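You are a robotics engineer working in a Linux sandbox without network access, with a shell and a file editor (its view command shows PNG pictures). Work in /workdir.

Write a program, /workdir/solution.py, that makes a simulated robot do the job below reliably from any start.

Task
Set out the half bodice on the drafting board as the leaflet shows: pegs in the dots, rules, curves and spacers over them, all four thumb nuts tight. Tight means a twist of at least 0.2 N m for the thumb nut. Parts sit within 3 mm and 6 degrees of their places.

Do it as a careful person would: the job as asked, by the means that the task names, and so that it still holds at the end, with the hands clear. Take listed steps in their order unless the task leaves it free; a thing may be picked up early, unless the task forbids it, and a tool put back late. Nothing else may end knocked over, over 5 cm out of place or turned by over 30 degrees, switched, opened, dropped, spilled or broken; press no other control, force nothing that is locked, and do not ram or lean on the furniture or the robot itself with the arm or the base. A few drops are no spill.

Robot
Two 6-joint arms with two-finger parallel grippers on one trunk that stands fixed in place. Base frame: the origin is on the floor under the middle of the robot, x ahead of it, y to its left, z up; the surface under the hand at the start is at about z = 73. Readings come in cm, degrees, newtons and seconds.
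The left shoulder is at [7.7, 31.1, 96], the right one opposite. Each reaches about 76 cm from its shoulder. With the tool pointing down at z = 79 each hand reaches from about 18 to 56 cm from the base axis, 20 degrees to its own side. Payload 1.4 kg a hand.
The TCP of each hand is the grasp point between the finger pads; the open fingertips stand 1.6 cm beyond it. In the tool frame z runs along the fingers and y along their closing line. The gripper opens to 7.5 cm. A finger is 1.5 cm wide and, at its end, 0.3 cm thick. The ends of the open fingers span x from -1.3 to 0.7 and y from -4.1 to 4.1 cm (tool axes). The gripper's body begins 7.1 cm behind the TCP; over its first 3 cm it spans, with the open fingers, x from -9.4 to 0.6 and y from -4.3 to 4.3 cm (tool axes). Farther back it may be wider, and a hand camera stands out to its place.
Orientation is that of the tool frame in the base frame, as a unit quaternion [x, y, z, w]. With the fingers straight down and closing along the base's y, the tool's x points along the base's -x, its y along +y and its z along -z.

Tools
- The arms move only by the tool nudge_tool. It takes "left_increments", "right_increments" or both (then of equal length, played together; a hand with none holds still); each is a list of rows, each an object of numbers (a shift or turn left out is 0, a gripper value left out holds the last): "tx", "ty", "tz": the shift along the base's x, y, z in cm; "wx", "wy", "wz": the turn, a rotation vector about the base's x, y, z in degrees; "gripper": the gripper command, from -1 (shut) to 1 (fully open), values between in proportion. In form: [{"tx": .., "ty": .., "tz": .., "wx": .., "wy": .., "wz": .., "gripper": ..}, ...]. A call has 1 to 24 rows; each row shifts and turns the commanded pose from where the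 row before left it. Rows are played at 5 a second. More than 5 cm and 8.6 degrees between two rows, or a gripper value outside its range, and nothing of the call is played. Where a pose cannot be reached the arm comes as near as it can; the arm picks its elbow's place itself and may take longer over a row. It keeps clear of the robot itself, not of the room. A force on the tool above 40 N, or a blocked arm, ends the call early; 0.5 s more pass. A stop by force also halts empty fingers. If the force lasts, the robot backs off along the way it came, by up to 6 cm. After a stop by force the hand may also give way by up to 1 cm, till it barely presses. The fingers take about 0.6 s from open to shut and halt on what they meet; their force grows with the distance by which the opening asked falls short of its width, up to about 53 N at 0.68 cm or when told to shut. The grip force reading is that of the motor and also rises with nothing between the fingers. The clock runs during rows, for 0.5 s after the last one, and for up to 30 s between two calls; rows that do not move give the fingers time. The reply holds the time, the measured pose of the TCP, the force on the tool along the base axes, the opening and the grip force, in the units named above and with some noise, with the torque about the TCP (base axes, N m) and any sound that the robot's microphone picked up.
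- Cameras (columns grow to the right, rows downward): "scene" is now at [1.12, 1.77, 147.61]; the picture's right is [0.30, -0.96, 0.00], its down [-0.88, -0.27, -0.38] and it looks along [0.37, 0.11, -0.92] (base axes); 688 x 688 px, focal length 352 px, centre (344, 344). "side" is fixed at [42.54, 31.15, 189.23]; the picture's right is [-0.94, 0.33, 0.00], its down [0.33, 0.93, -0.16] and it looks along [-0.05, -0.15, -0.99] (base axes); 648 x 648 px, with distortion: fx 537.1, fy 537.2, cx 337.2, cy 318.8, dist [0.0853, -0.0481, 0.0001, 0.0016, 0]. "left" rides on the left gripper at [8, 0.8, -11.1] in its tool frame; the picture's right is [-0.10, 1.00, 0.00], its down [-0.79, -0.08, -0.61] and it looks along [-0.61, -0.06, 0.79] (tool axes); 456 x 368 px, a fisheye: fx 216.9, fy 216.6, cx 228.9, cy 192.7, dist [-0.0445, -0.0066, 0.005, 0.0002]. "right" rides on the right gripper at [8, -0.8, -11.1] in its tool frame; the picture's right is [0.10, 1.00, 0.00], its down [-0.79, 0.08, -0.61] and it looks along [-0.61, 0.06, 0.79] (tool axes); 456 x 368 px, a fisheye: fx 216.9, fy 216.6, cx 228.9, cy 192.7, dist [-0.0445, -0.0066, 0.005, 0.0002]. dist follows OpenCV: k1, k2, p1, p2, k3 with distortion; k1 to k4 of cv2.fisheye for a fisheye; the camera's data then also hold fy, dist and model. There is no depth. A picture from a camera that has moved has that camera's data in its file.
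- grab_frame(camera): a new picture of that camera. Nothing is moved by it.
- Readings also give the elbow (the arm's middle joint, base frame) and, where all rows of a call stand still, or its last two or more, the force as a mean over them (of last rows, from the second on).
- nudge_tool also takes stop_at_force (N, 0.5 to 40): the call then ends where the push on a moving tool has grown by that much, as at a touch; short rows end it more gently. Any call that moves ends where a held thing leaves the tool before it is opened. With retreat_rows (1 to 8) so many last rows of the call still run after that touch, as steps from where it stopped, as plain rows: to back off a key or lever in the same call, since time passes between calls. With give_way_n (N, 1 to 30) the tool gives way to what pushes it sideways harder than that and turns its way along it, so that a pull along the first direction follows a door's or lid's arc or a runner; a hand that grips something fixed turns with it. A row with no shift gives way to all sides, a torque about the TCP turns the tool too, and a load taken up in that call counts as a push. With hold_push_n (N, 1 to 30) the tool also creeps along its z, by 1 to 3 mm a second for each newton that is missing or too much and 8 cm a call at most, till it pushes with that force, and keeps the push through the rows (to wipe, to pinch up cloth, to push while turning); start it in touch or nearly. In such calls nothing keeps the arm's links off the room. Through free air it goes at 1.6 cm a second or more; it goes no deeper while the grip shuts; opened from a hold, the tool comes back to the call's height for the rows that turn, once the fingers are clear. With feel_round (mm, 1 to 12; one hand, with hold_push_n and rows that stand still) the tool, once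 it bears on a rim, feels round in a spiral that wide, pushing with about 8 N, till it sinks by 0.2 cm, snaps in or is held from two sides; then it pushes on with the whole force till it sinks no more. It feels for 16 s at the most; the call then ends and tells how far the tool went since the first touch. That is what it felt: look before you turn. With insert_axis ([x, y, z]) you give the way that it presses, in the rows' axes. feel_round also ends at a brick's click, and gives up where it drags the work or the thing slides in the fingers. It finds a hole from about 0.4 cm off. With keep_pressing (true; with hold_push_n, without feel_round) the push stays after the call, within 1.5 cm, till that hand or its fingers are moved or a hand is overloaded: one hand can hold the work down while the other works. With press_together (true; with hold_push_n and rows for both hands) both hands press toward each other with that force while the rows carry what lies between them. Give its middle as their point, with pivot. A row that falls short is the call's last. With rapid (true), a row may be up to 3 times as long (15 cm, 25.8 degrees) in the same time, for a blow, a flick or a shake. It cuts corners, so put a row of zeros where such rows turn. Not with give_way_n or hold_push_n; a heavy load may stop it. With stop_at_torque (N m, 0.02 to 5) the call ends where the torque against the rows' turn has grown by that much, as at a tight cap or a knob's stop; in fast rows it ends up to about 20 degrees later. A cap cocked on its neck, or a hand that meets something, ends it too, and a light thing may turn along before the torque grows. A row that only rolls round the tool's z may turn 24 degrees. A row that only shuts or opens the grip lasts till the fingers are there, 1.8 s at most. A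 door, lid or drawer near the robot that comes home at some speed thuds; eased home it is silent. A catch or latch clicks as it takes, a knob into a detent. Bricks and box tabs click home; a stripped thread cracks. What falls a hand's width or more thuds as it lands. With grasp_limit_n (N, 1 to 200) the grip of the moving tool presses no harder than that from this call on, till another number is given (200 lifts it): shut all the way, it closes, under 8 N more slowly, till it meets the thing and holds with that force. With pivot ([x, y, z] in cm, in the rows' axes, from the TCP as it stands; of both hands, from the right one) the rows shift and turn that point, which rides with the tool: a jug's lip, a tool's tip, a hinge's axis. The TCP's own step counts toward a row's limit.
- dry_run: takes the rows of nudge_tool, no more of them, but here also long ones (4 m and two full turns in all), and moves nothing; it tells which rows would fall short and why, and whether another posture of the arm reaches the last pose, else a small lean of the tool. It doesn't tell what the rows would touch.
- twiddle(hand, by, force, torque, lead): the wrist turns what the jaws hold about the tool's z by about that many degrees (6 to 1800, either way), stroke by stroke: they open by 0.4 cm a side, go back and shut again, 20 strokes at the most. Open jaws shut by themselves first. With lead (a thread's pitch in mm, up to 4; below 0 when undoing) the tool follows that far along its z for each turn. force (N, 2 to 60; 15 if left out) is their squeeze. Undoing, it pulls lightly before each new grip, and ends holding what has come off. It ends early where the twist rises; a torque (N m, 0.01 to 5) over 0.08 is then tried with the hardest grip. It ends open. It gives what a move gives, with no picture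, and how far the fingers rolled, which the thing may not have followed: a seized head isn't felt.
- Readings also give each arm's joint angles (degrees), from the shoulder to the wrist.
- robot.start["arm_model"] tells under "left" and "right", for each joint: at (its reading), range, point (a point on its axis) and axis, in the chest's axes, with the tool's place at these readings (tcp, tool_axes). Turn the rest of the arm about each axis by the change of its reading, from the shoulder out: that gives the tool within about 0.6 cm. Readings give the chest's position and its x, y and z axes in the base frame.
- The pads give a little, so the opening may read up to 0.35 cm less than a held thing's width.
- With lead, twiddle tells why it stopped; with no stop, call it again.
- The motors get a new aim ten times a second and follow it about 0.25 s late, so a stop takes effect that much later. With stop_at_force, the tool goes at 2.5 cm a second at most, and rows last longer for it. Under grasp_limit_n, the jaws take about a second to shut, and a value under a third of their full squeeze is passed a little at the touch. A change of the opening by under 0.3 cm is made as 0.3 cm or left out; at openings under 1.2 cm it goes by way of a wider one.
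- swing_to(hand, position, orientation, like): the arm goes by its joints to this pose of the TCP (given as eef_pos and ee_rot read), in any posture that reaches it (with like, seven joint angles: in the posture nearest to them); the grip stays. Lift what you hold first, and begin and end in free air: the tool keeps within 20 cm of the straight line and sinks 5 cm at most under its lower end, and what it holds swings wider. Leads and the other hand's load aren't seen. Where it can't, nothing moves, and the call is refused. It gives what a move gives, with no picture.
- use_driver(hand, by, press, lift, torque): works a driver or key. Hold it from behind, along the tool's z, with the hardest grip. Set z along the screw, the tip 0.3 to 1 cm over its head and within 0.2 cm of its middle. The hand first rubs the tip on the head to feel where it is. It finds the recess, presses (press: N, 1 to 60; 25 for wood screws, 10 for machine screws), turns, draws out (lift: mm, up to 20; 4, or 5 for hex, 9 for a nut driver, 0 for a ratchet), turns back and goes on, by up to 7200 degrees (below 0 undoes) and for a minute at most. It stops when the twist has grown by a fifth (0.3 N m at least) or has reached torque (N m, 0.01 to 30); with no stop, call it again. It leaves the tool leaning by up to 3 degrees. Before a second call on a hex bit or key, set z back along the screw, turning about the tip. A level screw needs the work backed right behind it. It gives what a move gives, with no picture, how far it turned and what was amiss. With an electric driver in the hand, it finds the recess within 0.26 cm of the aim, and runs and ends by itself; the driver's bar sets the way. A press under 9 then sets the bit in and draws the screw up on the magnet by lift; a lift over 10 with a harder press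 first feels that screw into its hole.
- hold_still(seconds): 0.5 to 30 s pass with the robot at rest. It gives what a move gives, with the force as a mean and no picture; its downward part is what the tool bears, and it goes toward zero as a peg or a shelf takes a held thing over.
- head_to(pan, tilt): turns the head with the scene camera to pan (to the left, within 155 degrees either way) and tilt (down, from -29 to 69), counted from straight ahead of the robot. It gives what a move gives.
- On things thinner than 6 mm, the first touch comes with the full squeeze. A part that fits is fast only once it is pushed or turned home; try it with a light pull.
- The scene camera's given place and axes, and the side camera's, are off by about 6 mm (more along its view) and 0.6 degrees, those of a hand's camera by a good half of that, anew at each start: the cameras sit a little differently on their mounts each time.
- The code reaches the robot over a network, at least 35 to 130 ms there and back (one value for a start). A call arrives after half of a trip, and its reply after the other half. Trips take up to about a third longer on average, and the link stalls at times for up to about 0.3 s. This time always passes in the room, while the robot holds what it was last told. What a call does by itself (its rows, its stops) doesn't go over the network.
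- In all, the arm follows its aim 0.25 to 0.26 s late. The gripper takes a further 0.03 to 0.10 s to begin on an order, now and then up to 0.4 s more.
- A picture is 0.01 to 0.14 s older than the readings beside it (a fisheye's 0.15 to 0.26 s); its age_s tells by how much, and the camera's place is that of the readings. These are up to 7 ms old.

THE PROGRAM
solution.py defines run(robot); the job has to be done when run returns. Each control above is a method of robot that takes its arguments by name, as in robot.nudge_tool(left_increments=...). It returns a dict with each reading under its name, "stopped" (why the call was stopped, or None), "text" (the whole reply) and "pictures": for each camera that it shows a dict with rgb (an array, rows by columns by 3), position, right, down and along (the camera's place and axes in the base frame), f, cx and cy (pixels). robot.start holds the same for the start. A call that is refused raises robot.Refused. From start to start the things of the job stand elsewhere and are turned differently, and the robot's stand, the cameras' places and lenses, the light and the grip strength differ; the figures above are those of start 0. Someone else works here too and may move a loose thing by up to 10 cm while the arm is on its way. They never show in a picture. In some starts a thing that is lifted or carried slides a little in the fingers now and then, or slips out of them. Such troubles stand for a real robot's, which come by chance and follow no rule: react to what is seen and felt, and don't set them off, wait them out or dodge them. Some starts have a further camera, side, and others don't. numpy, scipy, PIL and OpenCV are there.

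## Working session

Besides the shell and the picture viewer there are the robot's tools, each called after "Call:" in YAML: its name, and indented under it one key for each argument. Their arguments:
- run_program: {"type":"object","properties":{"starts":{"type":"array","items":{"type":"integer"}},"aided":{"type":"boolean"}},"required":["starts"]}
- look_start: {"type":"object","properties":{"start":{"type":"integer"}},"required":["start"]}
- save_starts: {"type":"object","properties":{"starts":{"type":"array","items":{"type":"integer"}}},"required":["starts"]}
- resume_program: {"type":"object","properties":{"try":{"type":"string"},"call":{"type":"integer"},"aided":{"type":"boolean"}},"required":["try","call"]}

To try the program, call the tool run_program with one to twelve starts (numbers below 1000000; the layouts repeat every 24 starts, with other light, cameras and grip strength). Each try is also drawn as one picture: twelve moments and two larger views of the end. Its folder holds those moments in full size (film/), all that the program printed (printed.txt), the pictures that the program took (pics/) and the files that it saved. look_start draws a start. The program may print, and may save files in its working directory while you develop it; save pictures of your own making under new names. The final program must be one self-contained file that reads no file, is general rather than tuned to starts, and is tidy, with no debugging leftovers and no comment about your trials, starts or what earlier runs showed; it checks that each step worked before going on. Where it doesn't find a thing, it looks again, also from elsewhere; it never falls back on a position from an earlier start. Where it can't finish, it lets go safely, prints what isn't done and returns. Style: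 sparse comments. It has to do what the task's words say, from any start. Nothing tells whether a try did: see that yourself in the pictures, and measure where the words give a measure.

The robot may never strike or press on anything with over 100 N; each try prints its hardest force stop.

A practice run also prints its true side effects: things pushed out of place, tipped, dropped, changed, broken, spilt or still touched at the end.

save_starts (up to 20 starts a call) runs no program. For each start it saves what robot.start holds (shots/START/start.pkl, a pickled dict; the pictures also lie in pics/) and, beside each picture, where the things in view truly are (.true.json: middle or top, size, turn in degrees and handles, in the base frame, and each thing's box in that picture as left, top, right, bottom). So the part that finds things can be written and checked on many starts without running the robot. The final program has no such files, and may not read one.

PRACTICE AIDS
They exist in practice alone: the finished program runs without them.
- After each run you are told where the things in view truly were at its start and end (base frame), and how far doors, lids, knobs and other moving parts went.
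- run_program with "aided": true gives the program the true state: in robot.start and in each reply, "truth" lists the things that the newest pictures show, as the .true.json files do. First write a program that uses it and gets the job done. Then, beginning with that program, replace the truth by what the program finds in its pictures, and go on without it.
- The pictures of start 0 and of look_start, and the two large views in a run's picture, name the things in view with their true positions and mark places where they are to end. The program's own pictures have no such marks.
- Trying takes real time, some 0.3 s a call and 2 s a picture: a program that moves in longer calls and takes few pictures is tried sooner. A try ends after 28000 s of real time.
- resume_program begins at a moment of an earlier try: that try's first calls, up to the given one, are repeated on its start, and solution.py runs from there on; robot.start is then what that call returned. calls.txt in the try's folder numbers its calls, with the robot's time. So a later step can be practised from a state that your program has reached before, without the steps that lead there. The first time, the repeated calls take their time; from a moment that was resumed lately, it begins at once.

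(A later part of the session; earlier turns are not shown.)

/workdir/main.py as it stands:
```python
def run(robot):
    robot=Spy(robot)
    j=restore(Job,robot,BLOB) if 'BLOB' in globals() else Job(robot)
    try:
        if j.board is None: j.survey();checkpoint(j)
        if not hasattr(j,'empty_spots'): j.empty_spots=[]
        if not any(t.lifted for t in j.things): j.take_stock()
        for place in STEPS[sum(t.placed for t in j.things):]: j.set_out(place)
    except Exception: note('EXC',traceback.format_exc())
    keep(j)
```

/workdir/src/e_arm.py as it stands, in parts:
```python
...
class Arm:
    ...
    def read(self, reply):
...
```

```bash
cd /workdir; cat src/f_table.py src/g_plan.py
```

```text
# ---------------------------------------------------------------- what stands where

WORK_AREA = ((14, 82), (-55, 84))
LEAFLET = box(6.0, 21.5) + (6.0, 0, 0)
LEAFLET_TOP = TABLE + 36
CARRY = TOP + 6.0


class Thing:
    def __init__(self, name, shape, pose=None):
        self.name, self.shape, self.pose = name, shape, pose
        self.lifted = self.placed = False


class Relief:
    """Heights of everything on the table, also widened by some margins."""
    STEP, CORNER, MARGINS = 0.2, np.array([-30.0, -90.0]), (0.2, 0.4, 0.6, 1.2)

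    def __init__(self, solids):
        z = np.full((650, 1000), TABLE, np.float32)
        for outline, top in sorted(solids, key=lambda solid: solid[1]):
            cells = np.rint(((outline[:, :2] - self.CORNER) / self.STEP - 0.5)[:, ::-1] * 16).astype(np.int32)
            cv2.fillPoly(z, [cells], float(top), shift=4)
        sizes = [2 * round(m / self.STEP) - 1 for m in self.MARGINS]
        self.maps = [cv2.dilate(z, cv2.getStructuringElement(cv2.MORPH_ELLIPSE, (s, s))) for s in sizes]

    def depth(self, X, level):
        """How deep the deepest of each set of points lies in something."""
        cell = ((X[..., :2] - self.CORNER) / self.STEP).astype(int)
        return (self.maps[level][cell[..., 0].clip(0, 649), cell[..., 1].clip(0, 999)] - X[..., 2]).max(-1)

    def crowding(self, T, opening):
        """What it costs to have the hand at each of the poses T; infinite where it would touch something."""
        tips, roots = apply(T, finger_points(opening, FINGER[:5])), apply(T, finger_points(opening, FINGER[5:]))
        body = apply(T, BODY)
        hit = (self.depth(tips, 0) > 0.25) | (self.depth(roots, 2) > -0.2) | (self.depth(body, 2) > -0.5)
        tight = 4.0 * (self.depth(tips, 1) > 0.25) + 1.5 * (self.depth(tips, 2) > 0.25)
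        tight += 2.0 * (self.depth(roots, 3) > -0.5) + 2.0 * (self.depth(body, 3) > -1.5)
        hand = np.concatenate([roots, body], -2)
        return np.where(hit | on_plate(hand, 0.7), np.inf, tight + 2.0 * on_plate(hand, 1.8))


def on_plate(X, margin, under=-np.inf):
    x, y, z = np.moveaxis(X, -1, 0)
    return ((x < PLATE_X + margin) & (np.abs(y) < PLATE_Y + margin) & (z < PLATE_Z[1] + margin) & (z > under)).any(-1)


def hide_thing(picture, shape, T, margin=0.3):
    X = apply(T, shape.core)
    sizes = 1.2 * picture.f[0] * (shape.width / 2 + margin) / norm(X - picture.place[:3, 3], axis=1)
    for uv, size in zip(np.rint(picture.pixel(X)).astype(int), sizes):
        cv2.circle(picture.open, uv.tolist(), int(size) + 2, 0, -1)


def hide_prism(picture, outline, low, high):
    X = resample(outline, 2.0)[0] * (1, 1, 0)
    picture.hide_hull(np.vstack([X + low * UP, X + high * UP]), 1)


def band(X, D, inside, outside):
    """Points just inside an outline, which count for it, and just outside, which count against it."""
    out = np.cross(D, UP)
    return np.vstack([X - inside * out, X + outside * out]), np.repeat([1, -1], len(X)) / len(X)


def find_slabs(picture, shape, area, z):
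    """Scores and poses of where such a rule or curve may lie at height z, the best first."""
    X, weights = band(shape.outline, shape.ways, 0.45, 0.7)
    layers = [(np.minimum(picture.patches(shape.hue, picture.span(5, z)) / 0.6, 1) - 0.5, X, weights)]
    yaws = rad(np.arange(0, 180 if shape.reversible or shape.lopsided else 360, 3))
    return [(score, levelled(T, z)) for score, T in picture.search(layers, z + 0.7 * THICK, area, yaws) if score > 0.3]


def find_discs(picture, shape, area, z):
    """The same for a nut or a spacer, which has to stand out from the ground on nearly all sides."""
    step, radius = 0.15, shape.width / 2
    xs, ys = (np.arange(lo - 3, hi + 3, step) for lo, hi in area)
    uv = picture.pixel(vec(xs[:, None], ys, z + 0.6 * shape.height))
    if shape is SPACER:
        image = -np.log(picture.rgb.max(2) + 10) - 0.5 * np.ptp(picture.rgb, axis=2) / (picture.grey + 15)
    else:
        image = picture.patches(GOLD, picture.span(5, z))
    view, seen = cv2.GaussianBlur(picture.sample(image, uv), (0, 0), 1.3), picture.sample(picture.open, uv) > 0
    steps = []
    for way in ring(0, 1, 16)[0][:, :2]:
        inner, outer = (-np.rint(way * r / step).astype(int) for r in (0.62 * radius, radius + 0.75))
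        steps.append((np.roll(view, inner, (0, 1)) - np.roll(view, outer, (0, 1))) * np.roll(seen, inner, (0, 1)))
    score = cv2.GaussianBlur(np.sort(np.minimum(steps, 0.7), 0)[2:8].mean(0), (0, 0), 1)[20:-20, 20:-20]
    peaks = np.argwhere((score == cv2.dilate(score, np.ones((21, 21)))) & (score > 0.15))
    return [(score[i, j], shift((xs[i + 20], ys[j + 20], z))) for i, j in sorted(map(tuple, peaks), key=lambda p: -score[p])]


def find_leaflet(picture, board):
    y = np.arange(-25, 25.1, 0.5)
    weights = np.where(np.abs(y) < 21.3, 1.0, -1.0) / len(y)
    layers = [(picture.contrast(), np.vstack([vec(0.5, y, 0), vec(-0.7, y, 0)]), np.r_[weights, -weights])]
    return picture.search(layers, TABLE, ((board[0, 3] + 19, 78), (-20, 50)), rad(np.arange(-24, 25, 1.5)))[0][1]


def find_rack(picture):
    X, weights = band(*resample(RACK, 0.4), 0.6, 1.3)
    layers = [(np.minimum(picture.colour(WOOD, True) / 0.13, 1) - 0.5, X, weights)]
    score, T = picture.search(layers, RACK_TOP - 0.6, WORK_AREA, rad(np.arange(0, 180, 2)))[0]
    return levelled(T, TABLE) if score > 0.35 else None


def polar(arm, T):
    """A tool pose as reach, heading, height, yaw from that heading, tilt and roll."""
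    x, y, z = T[:3, 3] - arm.foot * (1, 1, 0)
    heading = np.arctan2(y, x)
    yaw, pitch, roll = Rotation.from_matrix(T[:3, :3] @ about(1, np.pi)).as_euler("ZYX")
    return np.array([np.hypot(x, y), heading, z, wrap(yaw - heading), -pitch, roll])


def from_polar(arm, c):
    r, heading, z, yaw, tilt, roll = np.moveaxis(np.asarray(c, float), -1, 0)
    R = about(2, heading + yaw) @ about(1, -tilt) @ about(0, roll) @ about(1, np.pi)
    return pose(R, vec(r * np.cos(heading), r * np.sin(heading), z) + arm.foot * (1, 1, 0))


class Table:
    """The robot's knowledge of the table, and its ways of moving and looking over it."""

    def __init__(self, robot):
        self.robot = robot
        self.arms = [Arm(robot, "left"), Arm(robot, "right")]
        self.board = self.leaflet = self.rack = None
        self.scene_error = np.eye(4)
        self.things = []

    def relief(self, without=None):
        solids = []
        if self.board is not None:
            solids += [(apply(self.board, BOARD), TOP), (apply(self.leaflet, LEAFLET), LEAFLET_TOP)]
            solids += [(apply(self.board, PEG.outline + STUDS[s]), TOP + STUD_HEIGHT[s]) for s in STUDS]
        if self.rack is not None:
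            solids.append((apply(self.rack, RACK), RACK_TOP))
        for thing in self.things:
            if thing is not without and thing.pose is not None:
                X = apply(thing.pose, thing.shape.outline + thing.shape.height * UP)
                solids.append((X, X[:, 2].max()))
        return Relief(solids)

    def travel(self, arm, T, opening=None):
        """Swing round the arm's foot to T, drawing in or rising where something is in the way."""
        for other in self.arms:
            if other is not arm and not other.parked and not arm.parked is None:
                self.park(other)
        arm.parked = False
        a, b = polar(arm, arm.tool), polar(arm, T)
        relief = self.relief(arm.load and arm.load[0])
        fingers = finger_points(max(arm.opening, opening or 0), FINGER[::2])
        carried = fingers[:1] if arm.load is None else apply(arm.load[1], arm.load[0].shape.outline[::3])
        t = np.linspace(0, 1, 41)[:, None]
        hump = np.minimum(1, 4 * np.minimum(t, 1 - t))
        options = []
        for inward, upward in ((0, 0), (0, 3), (4, 1), (-4, 1), (8, 2), (0, 8), (-8, 4), (14, 4), (8, 10), (20, 8)):
            s = t if inward == upward == 0 else np.clip(1.3 * t - 0.15, 0, 1)
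            path = from_polar(arm, a + s * (b - a) + np.sin(hump * np.pi / 2) * (-inward, 0, upward, 0, 0, 0))
            hand, load = apply(path, np.vstack([fingers, BODY])), apply(path, carried)
            faults = np.maximum(-slack(arm.solve(path, 1)), 0) + np.maximum(relief.depth(hand, 3) + 1.0, 0)
            faults += np.maximum(relief.depth(load, 3) + 1.0, 0) + on_plate(hand, 1.5) + on_plate(load, 1, PLATE_Z[0] - 1.3)
            options.append((faults[2:-2].sum() + 0.01 * len(options), path))
            if options[-1][0] < 0.2:
                break
        q = arm.solve(min(options, key=lambda option: option[0])[1])
        strides = np.abs(deg(np.diff(q, axis=0))) / (4.5, 4.5, 6, 6, 6, 7)
        s = np.r_[0, np.cumsum(strides.max(1) + 1e-6)]
        at = s[-1] * eased(int(1.4 * s[-1]) + 3)
        if not arm.follow(np.stack([np.interp(at, s, joint) for joint in q.T], 1), opening=opening):
            raise Trouble(f"the {arm.hand} arm was stopped on its way: {arm.reply['stopped']}")

    def park(self, arm):
        arm.parked = None
        self.travel(arm, from_polar(arm, (29, arm.side * rad(85), 97, 0, 0, 0)))
        arm.parked = True

    def scene(self):
        for arm in self.arms:
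            if not arm.parked:
                self.park(arm)
        picture = Picture(self.robot.grab_frame(camera="scene")["pictures"]["scene"])
        picture.place = picture.place @ self.scene_error
        u, v = picture.pixel(grid(range(22, 58), range(-35, 65), [TABLE])).astype(int).clip(0, len(picture.grey) - 1).T
        picture.balance(picture.rgb[v, u])
        hide_prism(picture, box(PLATE_X, PLATE_Y), *PLATE_Z)
        return picture

    def hide_known(self, picture, without=None, only_placed=False):
        for thing in self.things:
            if thing is not without and thing.pose is not None and (thing.placed or not only_placed):
                hide_thing(picture, thing.shape, thing.pose)

    def see_board(self, picture, wide=False):
        """The board's pose as this hand picture shows it, or None."""
        camera = picture.place
        frame = shift(camera[:3, 3] + 14 * camera[:3, 2])
        doubt, reaches = np.r_[[rad(0.3)] * 3, 0.4, 0.4, 0.15], (7, 4, 2, 1.5)
        if wide:
            picture.aim_at_board(self.board)
            doubt, reaches = np.r_[[rad(4)] * 3, 2, 2, 2], (10, 8, 6, 4, 2, 1.5)
        T, share, count, left = picture.fit_board(self.board, frame, doubt, reaches)
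        T, picture.place = camera @ inv(picture.place) @ T, camera
        picture.quality = share, count, left
        return T if share > 0.6 and count > (90 if wide else 25) else None

    def viewpoints(self, arm, count):
        """Poses, as unlike as can be, from which the hand camera sees much of the board."""
        n, rng = 6000, np.random.default_rng(0)
        T = from_polar(arm, rng.uniform((22, -1.1, 84, -1.8, -0.25, 0), (60, 1.3, 91, 1.8, 0.65, 0), (n, 6)))
        q = arm.solve(T, 1)
        picture = Picture(self.robot.start["pictures"][arm.hand])
        X = apply(inv(T @ arm.mount) @ self.board, LINES[0][::4])
        uv = picture.project(X)
        seen = ((norm(uv - (228, 140), axis=-1) < 170) & (uv[..., 1] < 210) & (uv[..., 1] > 10) & (norm(X, axis=-1) < 38)).mean(1)
        hand = apply(T, BODY)
        free = (slack(q) > 4) & (self.relief().depth(hand + (4, 0, 0), 3) < -6) & (hand[..., 0].min(1) > PLATE_X + 1)
        good = np.flatnonzero(free & (seen >= min(0.5, np.sort(seen[free])[-60])))
        chosen = [good[np.argmax(seen[good] + 0.02 * T[good, 2, 3] - 0.2 * np.abs(q[good, 5]))]]
        spread = q[good] * (1, 2, 1, 2, 2, 1)
        while len(chosen) < count:
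            gaps = norm(spread[:, None] - q[chosen] * (1, 2, 1, 2, 2, 1), axis=2).min(1)
            chosen.append(good[gaps.argmax()])
        return T[chosen]

    def calibrate(self, arm, board_doubt):
        views, agree = [], 0
        for k, T in enumerate(self.viewpoints(arm, 18)):
            self.travel(arm, T, opening=(7.5, 2.5)[k % 2])
            arm.hold()
            view = arm.look()
            seen = self.see_board(view, wide=True)
            if seen is None:
                continue
            view.board = inv(view.place) @ seen
            view.tips = [(side, view.fingertip(arm.tool, view.opening, side)) for side in (-1, 1)]
            views.append(view)
            board, agree = arm.calibrate(views, self.board, board_doubt)
            if agree >= 10:
                break
        if agree < 6:
            raise Trouble(f"the {arm.hand} hand's camera does not make out the board")
        self.board = board
        return views

    def survey(self):
        """Find the board and the leaflet, calibrate both arms and the head camera on the board."""
        picture = self.scene()
        self.board = picture.find_board(rad(np.arange(0, 360, 2)))
        self.leaflet = find_leaflet(picture, self.board)
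        doubt = (1e-4, 1e-4, 0.03, 0.5, 0.5, 1e-3)
        self.board = levelled(picture.fit_board(self.board, self.board, doubt, (4, 3, 2, 1.5))[0], TOP)
        self.calibrate(self.arms[0], 1.0)
        self.calibrate(self.arms[1], 0.02)
        doubt = np.r_[[rad(0.6)] * 3, 0.6, 0.6, 0.9]
        seen = picture.fit_board(self.board, picture.place, doubt, (8, 6, 4, 2, 1.5))[0]
        self.scene_error = inv(picture.place) @ self.board @ inv(seen) @ picture.place
        picture.place = picture.place @ self.scene_error
        self.leaflet = find_leaflet(picture, self.board)


# ---------------------------------------------------------------- choosing grips

TILTS = rad([-20, -10, 0, 10, 20, 28, 35, 42, 48])
PEG_GRIP = 2.7


def hand_over(tilt):
    """The tool's pose with the fingertips on the ground and the pads around the origin."""
    R = pointing(0, tilt)
    middle = R @ (np.interp(deg(tilt), (-22, 0, 45), (TIP_BACK, 0, TIP_FRONT)), 0, TIP_Z)
    lowest = min((R @ (x, 0, TIP_Z))[2] for x in (TIP_FRONT, TIP_BACK))
    return pose(R, (-middle[0], 0, -lowest))


def grips(shape):
    """Tool poses in the part's frame, and what each costs."""
    hands = np.array([hand_over(tilt) for tilt in TILTS])
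    costs = (deg(TILTS) / 22) ** 2 + 1.0 * (TILTS < 0)
    if shape.round:
        return lift(PEG_GRIP if shape is PEG else 0) @ hands, costs
    off_centre = norm(shape.spine, axis=1)
    bend = np.abs(np.gradient(np.unwrap(shape.headings))) / 0.5
    by_hole = norm(shape.spine[:, None] - shape.holes, axis=2).min(1)
    k = np.flatnonzero((off_centre < 7) & (bend < 0.25) & (by_hole > 0.9))[::2]
    ways = [0] if shape.reversible else [0, np.pi]
    spots = np.concatenate([flat(*shape.spine[k].T, shape.headings[k] + way) for way in ways])
    spot_costs = np.tile((off_centre[k] / 3) ** 2 + 5 * bend[k] + 0.5 * (by_hole[k] < 2), len(ways))
    return (spots[:, None] @ hands).reshape(-1, 4, 4), (spot_costs[:, None] + costs).ravel()


def turns(shape):
    """The turns that leave the part looking the same."""
    return flat(0, 0, 0, rad(np.arange(0, 360, 10 if shape.round else 180 if shape.reversible else 360)))


def gape(shape):
    return shape.width + (1.6 if shape is PEG else 1.0)


def pose_costs(arm, relief, T, opening):
    """What it costs to come straight down to each of the poses T."""
    shape, T = T.shape[:-2], T.reshape(-1, 4, 4)
    costs = np.full(len(T), np.inf)
    k = np.flatnonzero(slack(arm.solve(T, 0)) > -8)
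    if len(k):
        q = arm.solve(T[k], 2)
        high = lift(np.maximum(CARRY + 1.6 - T[k, 2, 3], 2)) @ T[k]
        room = np.minimum(slack(q), slack(arm.solve(high, 2)))
        k, q, room = k[room > 0], q[room > 0], room[room > 0]
    if len(k):
        straight = np.maximum(48 - deg(q[:, 2]), 0) / 12
        costs[k] = relief.crowding(T[k], opening) + 3 / (1 + room / 3) + straight + 0.3 * q[:, 5] ** 2 + 2 * q[:, 4] ** 2
    return costs.reshape(shape)


def grip_costs(arm, relief, shape, places, G, opening):
    """For each place of the part and each grip: the cost, and the part's pose turned to suit."""
    turned = places[..., None, :, :] @ turns(shape)
    costs = pose_costs(arm, relief, turned[..., None, :, :] @ G, opening)
    return costs.min(-2), np.take_along_axis(turned, costs.argmin(-2)[..., None, None], -3)


class Leg:
    """One pick and put: the arm, the tool's pose in the part's frame, the part's pose at both ends."""

    def __init__(self, cost, arm, grip, start, end, final):
        self.cost, self.arm, self.grip, self.start, self.end, self.final = cost, arm, grip, start, end, final


def resting_places(board, relief, shape):
    """Bare spots of the board where a part can be laid down for a new grip."""
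    yaws = [0] if shape.round else rad(np.arange(0, 180 if shape.reversible else 360, 22.5))
    x, y, yaw = grid(np.arange(-15, 20, 2.5), np.arange(-6, 10, 2.5), yaws).T
    places = board @ flat(x, y, 0, yaw)
    return places[relief.depth(apply(places, np.vstack([shape.outline[::2], shape.holes])), 3) < 0.1]


def plan(arms, relief, board, thing, goal):
    """The first leg of the cheapest way to bring a thing to goal, directly or by way of the board."""
    shape = thing.shape
    G, own = grips(shape)
    tilted = np.where((shape is NUT) & (G[:, 2, 2] > -0.999), np.inf, 0)
    picks = {arm: grip_costs(arm, relief, shape, thing.pose, G, gape(shape)) for arm in arms}
    puts = {arm: grip_costs(arm, relief, shape, goal, G, shape.width + 0.7) for arm in arms}
    legs = []
    for arm in arms:
        costs = own + tilted + picks[arm][0] + puts[arm][0]
        k = costs.argmin()
        legs.append(Leg(costs[k], arm, G[k], picks[arm][1][k], puts[arm][1][k], True))
    if shape is not PEG and min(leg.cost for leg in legs) > 8:
        places = resting_places(board, relief, shape)
        onward = np.full(len(places), 60.0)
        for arm in arms:
            costs = own + tilted + puts[arm][0]
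            k = promising(costs, G)
            if len(k) and len(places):
                onward = np.minimum(onward, (costs[k] + grip_costs(arm, relief, shape, places, G[k], gape(shape))[0]).min(1))
        keep = np.argsort(onward + 0.1 * norm(places[:, :3, 3] - board[:3, 3], axis=1))[:200]
        for arm in arms:
            costs = own + picks[arm][0]
            k = promising(costs, G)
            if len(k) and len(keep):
                there, ends = grip_costs(arm, relief, shape, places[keep], G[k], gape(shape))
                total = 5 + costs[k] + there + onward[keep, None]
                i, j = np.unravel_index(total.argmin(), total.shape)
                legs.append(Leg(total[i, j], arm, G[k[j]], picks[arm][1][k[j]], ends[i, j], False))
    best = min(legs, key=lambda leg: leg.cost)
    return best if np.isfinite(best.cost) else None


def promising(costs, G):
    """The cheapest few grips, no two of them much alike."""
    chosen = []
    for k in np.argsort(costs)[:np.isfinite(costs).sum()]:
        if len(chosen) < 8 and all(norm(G[k, :3, 3] - G[j, :3, 3]) / 2 + norm(G[k, :3, :3] - G[j, :3, :3]) * 2.5 > 1 for j in chosen):
            chosen.append(k)
    return np.array(chosen, int)
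```

```bash
cd /workdir; cat src/h_stock.py src/i_hands.py src/j_job.py; cat an24.py vn.py
```

```text
# ---------------------------------------------------------------- finding the loose things

def find_pegs(picture, centre, radius):
    """Likely poses of upright pegs round centre, the best first."""
    side = unit(np.cross(UP, picture.place[:3, 3] - centre))
    shaft = np.outer(np.linspace(1.9, 4.3, 7), UP)
    ends = np.outer((0.2, 0.7, 5.0, 5.4), UP)
    X = np.vstack([shaft - 0.15 * side, shaft + 0.15 * side, shaft - 0.75 * side, shaft + 0.75 * side, ends])
    weights = np.r_[[1 / 14] * 14, [-1 / 18] * 18]
    steps = np.arange(-radius, radius, 0.15)
    places = centre + vec(steps[:, None], steps, 0)
    gold = np.minimum(picture.colour(GOLD, True) / 0.2, 1) * picture.open
    score = (picture.sample(gold, picture.pixel(places[:, :, None] + X)) @ weights).astype(np.float32)
    score = cv2.GaussianBlur(score, (0, 0), 1)
    peaks = np.argwhere((score == cv2.dilate(score, np.ones((17, 17)))) & (score > 0.35))
    return [shift(places[i, j]) for i, j in sorted(map(tuple, peaks), key=lambda p: -score[p])]


def right_way_round(picture, shape, T):
    """Turn a rule end for end if its middle hole shows at the other place."""
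    if shape.lopsided:
        spots = apply(T, np.array([1, -1])[:, None, None] * (shape.holes[1] + ring(0, 0.2, 6)[0]) + UP * THICK)
        beside = spots + 0.8 * (T @ flat(0, 0, 0, shape.headings[0]))[:3, 1] * np.array([1, -1] * 3)[:, None]
        level = picture.sample(picture.grey, picture.pixel(spots)) / (picture.sample(picture.grey, picture.pixel(beside)) + 1)
        here, there = level.mean(1)
        if picture.shows(spots).all() and there < min(here - 0.1, 0.85):
            return T @ flat(0, 0, 0, np.pi)
    return T


def find_lying(picture, shape, area, z):
    return (find_discs if shape.round else find_slabs)(picture, shape, area, z)


def apart(A, B):
    return norm(A[:2, 3] - B[:2, 3])


class Stock(Table):
    def __init__(self, robot):
        super().__init__(robot)
        self.things = [Thing(name, shape) for name, (shape, _) in PARTS.items()]
        for name, shape, count in (("peg", PEG, 5), ("nut", NUT, 4), ("spacer", SPACER, 3)):
            self.things += [Thing(name, shape) for _ in range(count)]
        self.empty_spots = []

    def loose(self, shape):
        return [thing for thing in self.things if thing.shape is shape and not thing.placed]

    def on_board(self, T):
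        return (np.abs((inv(self.board) @ T)[:2, 3]) < BOARD[2, :2]).all()

    def spot_lying(self, picture, shape, area):
        """Scores and poses of such things on the table or on the board, the best first."""
        everything = picture.open.copy()
        hide_prism(picture, apply(self.board, BOARD), TOP - 0.5, TOP)
        found = find_lying(picture, shape, area, TABLE)
        picture.open = everything - picture.open
        found += [(score, T) for score, T in find_lying(picture, shape, area, TOP) if self.on_board(T)
                  and norm(apply(self.board, list(PINS.values()))[:, :2] - T[:2, 3], axis=1).min() > 1.2]
        picture.open = everything
        return sorted(found, key=lambda item: -item[0])

    def take_stock(self):
        """Find all that is not yet in its place, with the head camera."""
        picture = self.scene()
        hide_prism(picture, apply(self.leaflet, LEAFLET), TABLE, LEAFLET_TOP)
        self.hide_known(picture, only_placed=True)
        for shape in [shape for shape, _ in PARTS.values()] + [PEG, NUT, SPACER]:
            if shape is PEG:
                self.spot_rack(picture)
                continue
            things = self.loose(shape)
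            found = self.spot_lying(picture, shape, WORK_AREA) if things else []
            found = [T for score, T in found if score > (0.15 if shape.round else 0.45)
                     and not any(shape is other and apart(T, spot) < 1.5 for other, spot in self.empty_spots)]
            for thing, T in zip(things, found + [None] * len(things)):
                if T is not None:
                    T = picture.fit_part(shape, T, T, (1e-4, 1e-4, 0.03, 0.3, 0.3, 1e-3), (2, 1.5))[0]
                    T = right_way_round(picture, shape, T)
                    hide_thing(picture, shape, T, -0.1)
                thing.pose = T
        note("stock", [(t.name, None if t.pose is None else t.pose[:3, 3]) for t in self.things if not t.placed])  #D

    def spot_rack(self, picture):
        rack = find_rack(picture)
        if rack is None:
            return
        if self.rack is not None and rack[:3, 0] @ self.rack[:3, 0] < 0:
            rack = rack @ flat(0, 0, 0, np.pi)
        for k, peg in enumerate(thing for thing in self.things if thing.shape is PEG):
            if not peg.lifted:
                peg.pose = shift(apply(rack, (4.0 * k - 8, 0, PEG_IN_RACK - TABLE)))
        self.rack = rack
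        hide_prism(picture, apply(rack, RACK * (1, 0.8, 1)), TABLE + 1, RACK_TOP + (1.5 if self.loose(PEG) else 0))

    def sight(self, arm, thing, search):
        """Measure a loose thing with the hand camera. False if it is not there."""
        picture, shape, known = arm.look(), thing.shape, thing.pose
        hide_prism(picture, apply(self.leaflet, LEAFLET), TABLE + 1, TABLE + 25)
        self.hide_known(picture, only_placed=True)
        x, y, z = known[:3, 3]
        guesses = [known]
        if search and shape is PEG:
            guesses = find_pegs(picture, known[:3, 3], 3)
        elif search:
            guesses = [T for _, T in find_lying(picture, shape, ((x - 4, x + 4), (y - 4, y + 4)), z)[:3 if shape.round else 1]]
        others = [other.pose for other in self.loose(shape) if other.pose is not None]
        for guess in sorted(guesses, key=lambda T: apart(T, known))[:2] + [known] * search:
            if any(apart(guess, other) < apart(guess, known) for other in others):
                continue
            if shape.lopsided and guess[:3, 0] @ known[:3, 0] < 0:
                guess = guess @ flat(0, 0, 0, np.pi)
            doubt = (rad(0.2), rad(0.2), 1e-4 if shape.round else 0.04, 0.4, 0.4, 0.03)
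            T, share, count, left = picture.fit_part(shape, guess, guess @ lift(shape.height), doubt, (6, 4, 2.5, 1.5), z + 1.8 * (shape is PEG) - 0.1)
            note("sight", picture, thing, T, share, count, left[3:5], "moved", (T[:2, 3] - known[:2, 3]) * 10, deg(wrap(yaw_of(T) - yaw_of(known))))  #D
            if share > 0.45 and count >= 10:
                thing.pose = right_way_round(picture, shape, levelled(T, z))
                return True
        self.empty_spots.append((shape, known))
        thing.pose = None
        return False


# ---------------------------------------------------------------- taking and putting

PAD = np.array([[0.0, 0.0, 1.2]])
SLIDES = [(0, 0), (0.4, 0), (-0.4, 0), (0.8, 0), (-0.8, 0), (0, 6), (0, -6)]
PECKS = vec((0, 0, 1, -1, 0, 0, 2, -2), (0, 0, 0, 0, 0.8, -0.8, 0, 0), 0) * 0.12


def gripped(grip, start, tool):
    """A part's pose in the tool's frame once the jaws have squared it up between them."""
    off = shift(-PAD[0]) @ inv(start @ grip) @ tool @ shift(PAD[0])
    kept = pose(about(1, rotvec(off[:3, :3])[1]), off[:3, 3] * (1, 0, 1))
    return inv(grip @ shift(PAD[0]) @ kept @ shift(-PAD[0]))


def turned_like(shape, T, model):
    """T, turned as near to model as the part's symmetry allows."""
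    if shape.round:
        return flat(*T[:3, 3], yaw_of(model))
    turned = T @ turns(shape)
    return turned[np.abs(wrap(yaw_of(turned) - yaw_of(model))).argmin()]


class Hands(Stock):
    def take(self, leg, thing):
        """Grip a thing and lift it. False if it turns out to lie otherwise than the leg was planned for."""
        arm, shape = leg.arm, thing.shape
        grip_height = PEG_GRIP if shape is PEG else 0
        self.travel(arm, lift(max(CARRY - leg.start[2, 3] - grip_height, 3)) @ leg.start @ leg.grip, gape(shape))
        arm.hold()
        for attempt in range(5):
            if not self.sight(arm, thing, attempt == 0):
                self.rise(arm)
                return False
            start = turned_like(shape, thing.pose, leg.start)
            if apart(start, leg.start) > 1.5 or abs(wrap(yaw_of(start) - yaw_of(leg.start))) > rad(10):
                self.rise(arm)
                return False
            T = lift(shape.height - grip_height + 0.8) @ start @ leg.grip
            if attempt == 4 or attempt and norm((apply(T, PAD) - apply(arm.tool, PAD))[:, :2]) < 0.25:
                break
            if attempt:
                arm.line(lift(2) @ T, rest=0)
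            arm.line(T, rest=3)
        T = start @ leg.grip
        arm.line(lift(-0.1 if shape is PEG else -0.35) @ T, speed=1.0, free=False)
        if (apply(arm.tool, PAD) - apply(T, PAD))[0, 2] > 0.45:
            self.rise(arm)
            raise Trouble(f"the fingers came down on something beside the {thing.name}")
        arm.hold(5, opening=0)
        note("grip", thing.name, "off", (apply(arm.tool, PAD) - apply(T, PAD))[0] * 10, "width", arm.opening)  #D
        if not holding(arm, shape):
            self.let_go(arm, gape(shape))
            raise Trouble(f"the fingers did not close on the {thing.name}")
        arm.gripped = gripped(leg.grip, start, arm.tool)
        arm.load = thing, arm.gripped
        thing.lifted = True
        if shape is PEG:
            arm.line(lift(2.2) @ arm.tool, speed=0.7, rest=0, free=False)
        self.rise(arm)
        return True

    def rise(self, arm):
        T = arm.tool
        lowest = apply(T, PAD)[0, 2] - 0.5 if arm.load is None else (T @ arm.load[1])[2, 3]
        if lowest < CARRY - 0.5:
            arm.line(lift(CARRY - lowest) @ T, rest=0)

    def let_go(self, arm, opening):
        arm.hold(4, opening=opening)
        arm.load = None
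        self.rise(arm)

    def see_load(self, arm, picture):
        """Measure how the load sits in the fingers; it may have slid or tipped between the pads."""
        thing, tool, fingers = arm.load[0], arm.tool, picture.open
        shape = thing.shape
        if shape is PEG:
            picture.open = picture.whole
        frame = pose(about(2, yaw_of(tool)), apply(tool, PAD)[0])
        doubt = (rad(0.4), rad(1.2), 1e-4 if shape.round else rad(0.7), 0.2, 0.1, 0.04)
        fits = []
        for slide, tip in SLIDES:
            start = frame @ pose(about(1, rad(tip)), (slide, 0, 0)) @ inv(frame) @ tool @ arm.gripped
            T, share, count, _ = picture.fit_part(shape, start, frame, doubt, (3, 2, 1.5))
            fits.append((count - (3 + 0.03 * count) * bool(fits), share, T))
        best = max(fits, key=lambda fit: fit[0])
        _, share, T = best
        note("held", picture, thing, T, share, best[0], [k for k, f in enumerate(fits) if f is best], "moved", (inv(frame) @ T @ inv(tool @ arm.gripped) @ frame)[:3, 3] * 10, deg(rotvec((inv(frame) @ T @ inv(tool @ arm.gripped) @ frame)[:3, :3])))  #D
        if share > 0.45:
            arm.load = thing, inv(tool) @ T
            if best is not fits[0]:
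                arm.gripped = arm.load[1]
        picture.open = fingers

    def inspect(self, arm):
        """From one picture: how the load sits in the fingers, and where the board is."""
        thing = arm.load[0]
        if not holding(arm, thing.shape):
            raise Trouble(f"the {thing.name} slipped out of the fingers")
        picture = arm.look()
        self.see_load(arm, picture)
        hide_thing(picture, thing.shape, arm.tool @ arm.load[1])
        self.hide_known(picture, thing)
        board = self.see_board(picture)
        note("board", picture, None, board, *picture.quality[:2], "moved", None if board is None else (board[:3, 3] - self.board[:3, 3]) * 10)  #D
        return self.board if board is None else board

    def carry_over(self, arm, T):
        self.travel(arm, lift(CARRY - T[2, 3]) @ T @ inv(arm.load[1]))
        arm.hold()
        return self.inspect(arm)

    def lay_down(self, leg, thing):
        arm = leg.arm
        self.carry_over(arm, leg.end)
        arm.line(lift(1.0) @ leg.end @ inv(arm.load[1]))
        self.push_down(arm, leg.end)
        thing.pose = levelled(arm.tool @ arm.load[1], leg.end[2, 3])
        self.let_go(arm, gape(thing.shape))

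    def seat(self, leg, thing, mouths, enter=0.25):
        """Bring the held thing's holes onto the pins, or a peg's tip into its hole. Gives where it is to end."""
        arm, shape = leg.arm, thing.shape
        end = inv(self.board) @ leg.end
        mouths = mouths[norm((apply(end, shape.holes)[:, None] - mouths)[..., :2], axis=2).argmin(1)]
        span = mouths[-1] - mouths[0]
        entry = pose(rot(np.cross(span, UP) * span[2] / (span @ span + 1e-9)) @ end[:3, :3])
        entry[:3, 3] = (mouths - apply(entry, shape.holes))[[0, -1]].mean(0)
        gap = 0.5 + 0.022 * norm(span)
        board = self.carry_over(arm, leg.end)
        for peck in PECKS @ about(2, yaw_of(arm.tool)).T:
            for attempt in range(7):
                points, targets = apply(arm.load[1], shape.holes), apply(board, mouths) - 0.05 * UP + peck
                step, _, miss = arm.wrist_step(points, targets)
                over = (apply(arm.tool, points) - targets)[:, 2].min()
                note("aim", "step", deg(step), "miss", miss * 10, "over", over)  #D
                if not 0.5 * gap < over < gap + 0.7 or np.abs(step).max() > rad(1.5):
                    q = arm.solve(board @ entry @ inv(arm.load[1]))
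                    hover = arm.true(q + DOWN * gap / jacobian(q, points)[:, 2, 1].mean())
                    if over < gap + 1.5:
                        arm.line(lift(2) @ hover, rest=0)
                    arm.line(hover, rest=3)
                elif miss < 0.07 or attempt == 6:
                    break
                else:
                    arm.trim(points, targets, 0.04)
                board = self.inspect(arm)
            z = targets[:, 2].mean()
            depth = z - arm.dip(points.mean(0), z - 0.55)
            note("dip", depth, arm.arc_misses(arm.q, points, targets).ravel() * 10, arm.reply[arm.hand + "_ft_force"])  #D
            if shape is NUT or depth > enter and self.push_down(arm, board @ end):
                return board @ end
            arm.line(lift(z + gap + 2 - apply(arm.tool, points)[:, 2].mean()) @ arm.tool, rest=2)
            board = self.inspect(arm)
        raise Trouble(f"the {thing.name} does not go on")

    def push_down(self, arm, goal):
        """Lower the load to goal in short steps. False if it sticks on the way."""
        held = arm.load[1]
        left = (arm.tool @ held)[2, 3] - goal[2, 3]
        for _ in range(8):
            arm.line(lift(max(left - 1.1, -0.5)) @ goal @ inv(held), speed=0.6, rest=1, free=False)
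            before, left = left, (arm.tool @ held)[2, 3] - goal[2, 3]
            note("down", left, (inv(goal) @ arm.tool @ held)[:2, 3] * 10, deg(rotvec((inv(goal) @ arm.tool @ held)[:3, :3])), arm.reply[arm.hand + "_ft_force"])  #D
            if left > before - 0.15 or left < 0.05:
                break
        return left < 0.3


def holding(arm, shape):
    return abs(arm.opening - shape.width + 0.12) < 0.35


# ---------------------------------------------------------------- the job

class Job(Hands):
    def choose(self, place):
        """The thing that is easiest to bring to a place, and the first leg of its way."""
        goal = self.board @ place.pose
        options = [(plan(self.arms, self.relief(thing), self.board, thing, goal), thing)
                   for thing in self.loose(place.shape) if thing.pose is not None]
        options = [option for option in options if option[0] is not None]
        if not options:
            raise Trouble(f"nothing for {place.name} is in sight and in reach")
        return min(options, key=lambda option: option[0].cost)

    def bring(self, place):
        """Take one leg toward filling a place. True once it is filled."""
        leg, thing = self.choose(place)
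        arm = leg.arm
        note("PLAN", place.name, arm.hand, leg.final, leg.cost, "tilt", deg(lean_of(leg.grip @ pose(about(1, np.pi)))), deg(arm.solve(leg.start @ leg.grip)).round(), deg(arm.solve(leg.end @ leg.grip)).round())  #D
        if not self.take(leg, thing):
            if thing.pose is None:
                self.take_stock()
            return False
        if not leg.final:
            self.lay_down(leg, thing)
            return False
        self.seat(leg, thing, place.mouths)
        if thing.shape is NUT:
            checkpoint(self)  #D
            raise KeyError
        thing.pose, thing.placed = leg.end, True
        self.let_go(arm, thing.shape.width + 0.8)
        return True

    def set_out(self, place):
        for _ in range(8):
            checkpoint(self)  #D
            if self.bring(place):
                return
        raise Trouble(f"{place.name} is not in place")


from vn import *
import dev
def note(tag,p,thing,T,*a): print(m,*[('%.2f'%x if isinstance(x,float) else x) for x in a])
dev.note=note
for run in sys.argv[1:]:
  N=pickle.load(open(f'runs/{run}/notes.pkl','rb'))[1];P=pics(run);ck=list(pickle.load(open(f'runs/{run}/cks.pkl','rb')).values())[-1];A=ck['arms'][0];arm=None
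  for tag,m,place,op,name,T in N:
    if tag=='sight': arm=None
    if tag!='held': continue
    p=Picture(loadpic(P[m]));p.place=place;p.whole=p.open;tool=place@inv(A['mount'])
    if arm is None: arm=types.SimpleNamespace(gripped=inv(tool)@T,load=(Thing(name,SH[name]),None));print(run,'new')
    arm.tool=tool;Hands.see_load(None,arm,p)
# view notes: vn.py run [filter] -> v/a.png
from dev import *
SH={**{n:s for n,(s,_) in PARTS.items()},'peg':PEG,'nut':NUT,'spacer':SPACER}
def pics(run):
    G=pickle.load(open(f'runs/{run}/notes.pkl','rb'))[0];F=sorted(glob.glob(f'runs/{run}/pics/*.png'),key=lambda f:int(os.path.basename(f).split('_')[0]))
    return dict(zip(G,F[-len(G):]))
def show(run,nums,k=2,crop=None,plain=False):
    N=pickle.load(open(f'runs/{run}/notes.pkl','rb'))[1];P=pics(run);ims=[]
    for n in sorted({x[1] for x in N}|set(nums or [])):
        if nums and n not in nums: continue
        p=Picture(loadpic(P[n]));im=canvas(p,k);im*=230/np.percentile(im,98)
        for tag,m,place,op,name,T in N:
            if m!=n or T is None or plain: continue
            p.place=place
            if name is None: dots(im,p.pixel(apply(T,np.vstack([LINES[0],DOT_RIMS[0]]))),k,(0,255,0),1 if k>2 else 0)
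            else: dots(im,p.pixel(apply(T,SH[name].silhouette(apply(inv(T),place[:3,3]))[0])),k,(255,0,0),1)
        if crop: im=im[crop[1]*k:crop[3]*k,crop[0]*k:crop[2]*k].copy()
        ims.append(label(im,str(n)))
    return ims
OFF=0
if __name__=='__main__':
    import argparse;a=argparse.ArgumentParser();a.add_argument('run');a.add_argument('nums',type=int,nargs='*');a.add_argument('-k',type=int,default=2);a.add_argument('-c',type=int,nargs=4);a.add_argument('-n',type=int,default=2);a.add_argument('-o',type=int,default=0);a.add_argument('-p',action='store_true');a=a.parse_args();OFF=a.o
    save('v/a.png',tile(show(a.run,a.nums,a.k,a.c,a.p),a.n))
```

View /workdir/start0/pics/000_scene.png

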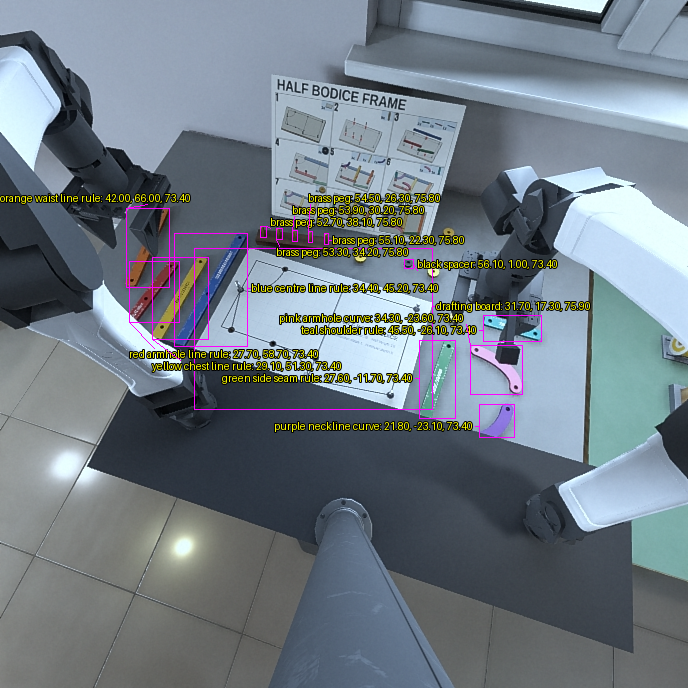

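```bash
cd /workdir; python3 - <<'E'
import re
s=open('src/i_hands.py').read()
s=s.replace("""            fits.append((count - (3 + 0.03 * count) * bool(fits), share, T))
""","""            fits.append((0.8 * count - 3 if fits else count, share, T))
            if fits[0][1] > 0.8:
                break
""")
open('src/i_hands.py','w').write(s)
E
./mk.sh devnote.py blob.py main.py; cat dev.py | head -30; python3 an24.py 017_start0 018_start0 019_start0 2>&1 | cut -c1-120 | head -70
```

```text
import pickle,json,glob,time,types,os,sys
exec(''.join(open(f).read() for f in sorted(glob.glob('/workdir/src/*.py'))))
np.set_printoptions(precision=2,suppress=True,linewidth=200)
def loadpic(f):
    d=json.load(open(f[:-4]+'.json'));d['rgb']=cv2.imread(f)[...,::-1];return d
def truth(st):
    T={}
    for f in glob.glob(f'/workdir/shots/{st%24}/pics/*.true.json'):
        for t in json.load(open(f))['things']:T[t['name'],tuple(t['centre'])]=t
    return list(T.values())
def startof(st): return pickle.load(open(f'/workdir/shots/{st}/start.pkl','rb'))
def save(n,a): cv2.imwrite(n,np.clip(a,0,255).astype(np.uint8)[...,::-1])
def tile(ims,cols):
    H=max(a.shape[0] for a in ims);W=max(a.shape[1] for a in ims)
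    ims=[cv2.copyMakeBorder(a,0,H-a.shape[0],0,W-a.shape[1],0) for a in ims]
    while len(ims)%cols: ims.append(np.zeros_like(ims[0]))
    return np.vstack([np.hstack(ims[i:i+cols]) for i in range(0,len(ims),cols)])
def canvas(p,k=2): return cv2.resize(p.rgb,None,fx=k,fy=k,interpolation=cv2.INTER_CUBIC)
def dots(im,uv,k=2,col=(255,0,0),r=1):
    for u in np.reshape(uv,(-1,2)): cv2.circle(im,tuple(int(round(x)) for x in (u+.5)*k-.5),r,col,-1)
def label(im,s): cv2.putText(im,s,(4,16),0,.55,(255,255,0),2);return im
def ortho(p,x0,x1,y0,y1,z,res,T=np.eye(4)):
    uv=p.pixel(apply(T,vec(np.arange(x1,x0,-res)[:,None],np.arange(y1,y0,-res),z))).astype(np.float32)
    return cv2.remap(p.rgb,uv,None,cv2.INTER_CUBIC)
017_start0 new
110 0.82 31 [0] moved [ 0.26  0.13 -0.  ] [ 0.04 -0.13 -0.  ]
112 0.68 26 [0] moved [-0.78  0.13  0.01] [ 0.02 -0.08 -0.  ]
114 0.76 29 [0] moved [-0.45  0.1  -0.02] [ 0.04  0.13 -0.  ]
017_start0 new
132 0.47 18 [0] moved [ 0.82 -0.28 -0.05] [ 0.07  0.39 -0.  ]
134 0.66 25 [0] moved [ 0.52 -0.17 -0.1 ] [ 0.08  1.16 -0.  ]
143 0.71 27 [0] moved [ 0.72 -0.24 -0.09] [ 0.08  0.79 -0.  ]
146 0.71 27 [0] moved [ 0.9  -0.27 -0.06] [ 0.01  0.15 -0.  ]
148 0.66 25 [0] moved [ 0.93 -0.25 -0.07] [ 0.04  0.21 -0.  ]
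017_start0 new
170 0.76 29 [0] moved [ 0.63  0.13 -0.03] [ 0.07 -0.07 -0.  ]
172 0.74 28 [0] moved [ 0.75  0.14 -0.03] [ 0.08 -0.42 -0.  ]
177 0.68 26 [0] moved [ 0.64  0.14 -0.04] [ 0.04 -0.24 -0.  ]
181 0.76 29 [0] moved [ 0.72  0.12 -0.04] [ 0.11 -0.44 -0.  ]
186 0.71 27 [0] moved [ 0.7   0.12 -0.03] [ 0.06 -0.5  -0.  ]
018_start0 new
108 0.76 29 [0] moved [ 0.94 -0.3  -0.07] [ 0.05  0.44 -0.  ]
110 0.74 28 [0] moved [ 0.47 -0.4  -0.16] [ 0.02  1.41 -0.  ]
115 0.63 24 [0] moved [ 0.76 -0.48 -0.09] [ 0.04  0.16 -0.  ]
018_start0 new
134 0.76 29 [0] moved [ 0.8   0.34 -0.06] [-0.07 -0.25 -0.  ]
136 0.84 32 [0] moved [ 1.44  0.08 -0.06] [-0.14  0.14  0.  ]
145 0.79 30 [0] moved [ 1.21  0.28 -0.1 ] [-0.1   0.49  0.  ]
149 0.76 29 [0] moved [ 1.02  0.24 -0.08] [-0.16  0.65  0.  ]
152 0.74 28 [0] moved [ 1.01  0.29 -0.09] [-0.13  0.6   0.  ]
154 0.76 29 [0] moved [ 1.03  0.24 -0.09] [-0.12  0.65  0.  ]
159 0.79 30 [0] moved [ 1.15  0.12 -0.07] [-0.11  0.51 -0.  ]
161 0.76 29 [0] moved [ 1.09  0.23 -0.08] [-0.16  0.51  0.  ]
164 0.82 31 [0] moved [ 1.08  0.28 -0.08] [-0.17  0.49  0.  ]
166 0.76 29 [0] moved [ 1.1   0.2  -0.09] [-0.11  0.54  0.  ]
169 0.79 30 [0] moved [ 1.1   0.22 -0.09] [-0.13  0.52  0.  ]
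176 0.76 29 [0] moved [ 1.11  0.21 -0.08] [-0.16  0.52  0.  ]
181 0.82 31 [0] moved [ 1.15  0.09 -0.07] [-0.09  0.54 -0.  ]
183 0.74 28 [0] moved [ 0.97  0.29 -0.09] [-0.15  0.67  0.  ]
185 0.79 30 [0] moved [ 1.01  0.26 -0.1 ] [-0.11  0.69  0.  ]
190 0.87 33 [0] moved [ 1.12  0.17 -0.08] [-0.15  0.56 -0.  ]
192 0.79 30 [0] moved [ 0.97  0.27 -0.1 ] [-0.13  0.77  0.  ]
200 0.76 29 [0] moved [ 1.02  0.24 -0.09] [-0.12  0.69  0.  ]
205 0.76 29 [0] moved [ 1.04  0.19 -0.08] [-0.14  0.72 -0.  ]
207 0.74 28 [0] moved [ 0.98  0.28 -0.09] [-0.14  0.75  0.  ]
212 0.76 29 [0] moved [ 0.88  0.33 -0.11] [-0.12  0.89  0.  ]
217 0.79 30 [0] moved [ 1.02  0.23 -0.09] [-0.16  0.77  0.  ]
219 0.74 28 [0] moved [ 1.01  0.22 -0.09] [-0.13  0.8   0.  ]
224 0.76 29 [0] moved [ 1.01  0.19 -0.08] [-0.15  0.79 -0.  ]
226 0.76 29 [0] moved [ 0.89  0.32 -0.1 ] [-0.14  0.91  0.  ]
236 0.79 30 [0] moved [ 0.92  0.3  -0.1 ] [-0.13  0.9   0.  ]
241 0.76 29 [0] moved [ 1.01  0.22 -0.08] [-0.17  0.74 -0.  ]
019_start0 new
109 0.74 28 [0] moved [ 0.01 -0.01 -0.01] [ 0.08  0.21 -0.  ]
111 0.61 23 [0] moved [ 0.05 -0.26 -0.  ] [-0.09 -0.45  0.  ]
114 0.68 26 [0] moved [-0.09 -0.09 -0.05] [0.   0.08 0.  ]
117 0.66 25 [0] moved [ 0.06 -0.16 -0.05] [-0.06  0.02  0.  ]
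120 0.66 25 [0] moved [-0.42 -0.21 -0.02] [ 0.07 -0.18 -0.  ]
128 0.61 23 [0] moved [-0.16 -0.21 -0.07] [ 0.08  0.43 -0.  ]
133 0.71 27 [0] moved [-0.11 -0.22 -0.06] [ 0.03  0.21 -0.  ]
137 0.66 25 [0] moved [-0.64 -0.04 -0.06] [-0.01  0.73  0.  ]
139 0.71 27 [0] moved [-0.21 -0.11 -0.07] [-0.    0.26  0.  ]
143 0.68 26 [0] moved [-0.22 -0.13 -0.05] [-0.04  0.22  0.  ]
156 0.61 23 [0] moved [ 0.03 -0.17 -0.03] [-0.03 -0.18  0.  ]
159 0.68 26 [0] moved [-0.32 -0.15 -0.07] [ 0.02  0.39 -0.  ]
164 0.71 27 [0] moved [-0.27 -0.08 -0.06] [-0.    0.18  0.  ]
168 0.71 27 [0] moved [-0.5  -0.03  0.01] [-0.07  0.33  0.  ]
170 0.76 29 [0] moved [-0.25 -0.17 -0.05] [0.   0.17 0.  ]
178 0.66 25 [0] moved [-0.72 -0.11 -0.04] [-0.02  0.79  0.  ]
184 0.71 27 [0] moved [-0.67 -0.09 -0.08] [-0.03  0.93  0.  ]
188 0.71 27 [0] moved [-0.72 -0.06 -0.09] [ 0.01  0.99 -0.  ]
193 0.71 27 [0] moved [-0.29 -0.08 -0.02] [ 0.02  0.62 -0.  ]
195 0.58 22 [0] moved [-0.06 -0.12 -0.03] [-0.06 -0.11  0.  ]
199 0.66 25 [0] moved [-0.47 -0.11 -0.05] [-0.02  0.56  0.  ]
```

Call:
resume_program:
  try: "018_start0"
  call: 95
  aided: true

```text
start 0: the program ran to its end; ended at 707 s after 302 calls; force stops 0; side effects: none; picture: runs/020_start0/film.png
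truly, at the start (base frame, cm): drafting board middle [31.7, 17.3, 75.9], turned -93.0 degrees; brass peg middle [52.7, 38.1, 75.8], turned 99.0 degrees; brass peg middle [53.3, 34.2, 75.8], turned 99.0 degrees; brass peg middle [53.9, 30.2, 75.8], turned 99.0 degrees; brass peg middle [54.5, 26.3, 75.8], turned 99.0 degrees; brass peg middle [55.1, 22.3, 75.8], turned 99.0 degrees; blue centre line rule middle [34.4, 45.2, 73.4], turned -3.0 degrees; red armhole line rule middle [27.7, 58.7, 73.4], turned -7.0 degrees; green side seam rule middle [27.6, -11.7, 73.4], turned -6.0 degrees; yellow chest line rule middle [29.1, 51.3, 73.4], turned 178.0 degrees; orange waist line rule middle [42.0, 66.0, 73.4], turned 8.0 degrees; purple neckline curve middle [21.8, -23.1, 73.4], turned -95.0 degrees; teal shoulder rule middle [45.5, -26.1, 73.4], turned -92.0 degrees; pink armhole curve middle [34.3, -23.6, 73.4], turned -97.0 degrees; black spacer middle [56.1, 1.0, 73.4], turned 151.0 degrees; black spacer middle [58.7, -17.0, 73.4], turned 103.0 degrees
truly, at the end (base frame, cm): drafting board middle [31.7, 17.3, 75.9], turned -93.0 degrees; brass peg middle [44.3, 29.4, 76.0], turned 38.0 degrees; brass peg middle [25.5, 35.3, 76.0], turned 37.0 degrees; brass peg middle [25.0, 25.2, 76.0], turned 167.0 degrees; brass peg middle [24.6, 15.1, 76.0], turned 159.0 degrees; blue centre line rule middle [34.4, 45.2, 73.4], turned -3.0 degrees; red armhole line rule middle [27.7, 58.7, 73.4], turned -7.0 degrees; green side seam rule middle [30.5, 17.5, 75.6], turned -17.0 degrees; yellow chest line rule middle [29.1, 51.3, 73.4], turned 178.0 degrees; orange waist line rule middle [42.0, 66.0, 73.4], turned 8.0 degrees; purple neckline curve middle [21.8, -23.1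, 73.4], turned -95.0 degrees; teal shoulder rule middle [45.5, -26.1, 73.4], turned -92.0 degrees; pink armhole curve middle [34.3, -23.6, 73.4], turned -97.0 degrees; black spacer middle [56.1, 1.0, 73.4], turned 151.0 degrees; black spacer middle [58.7, -17.0, 73.4], turned 103.0 degrees; black spacer middle [50.7, -16.2, 73.4], turned -20.0 degrees
```

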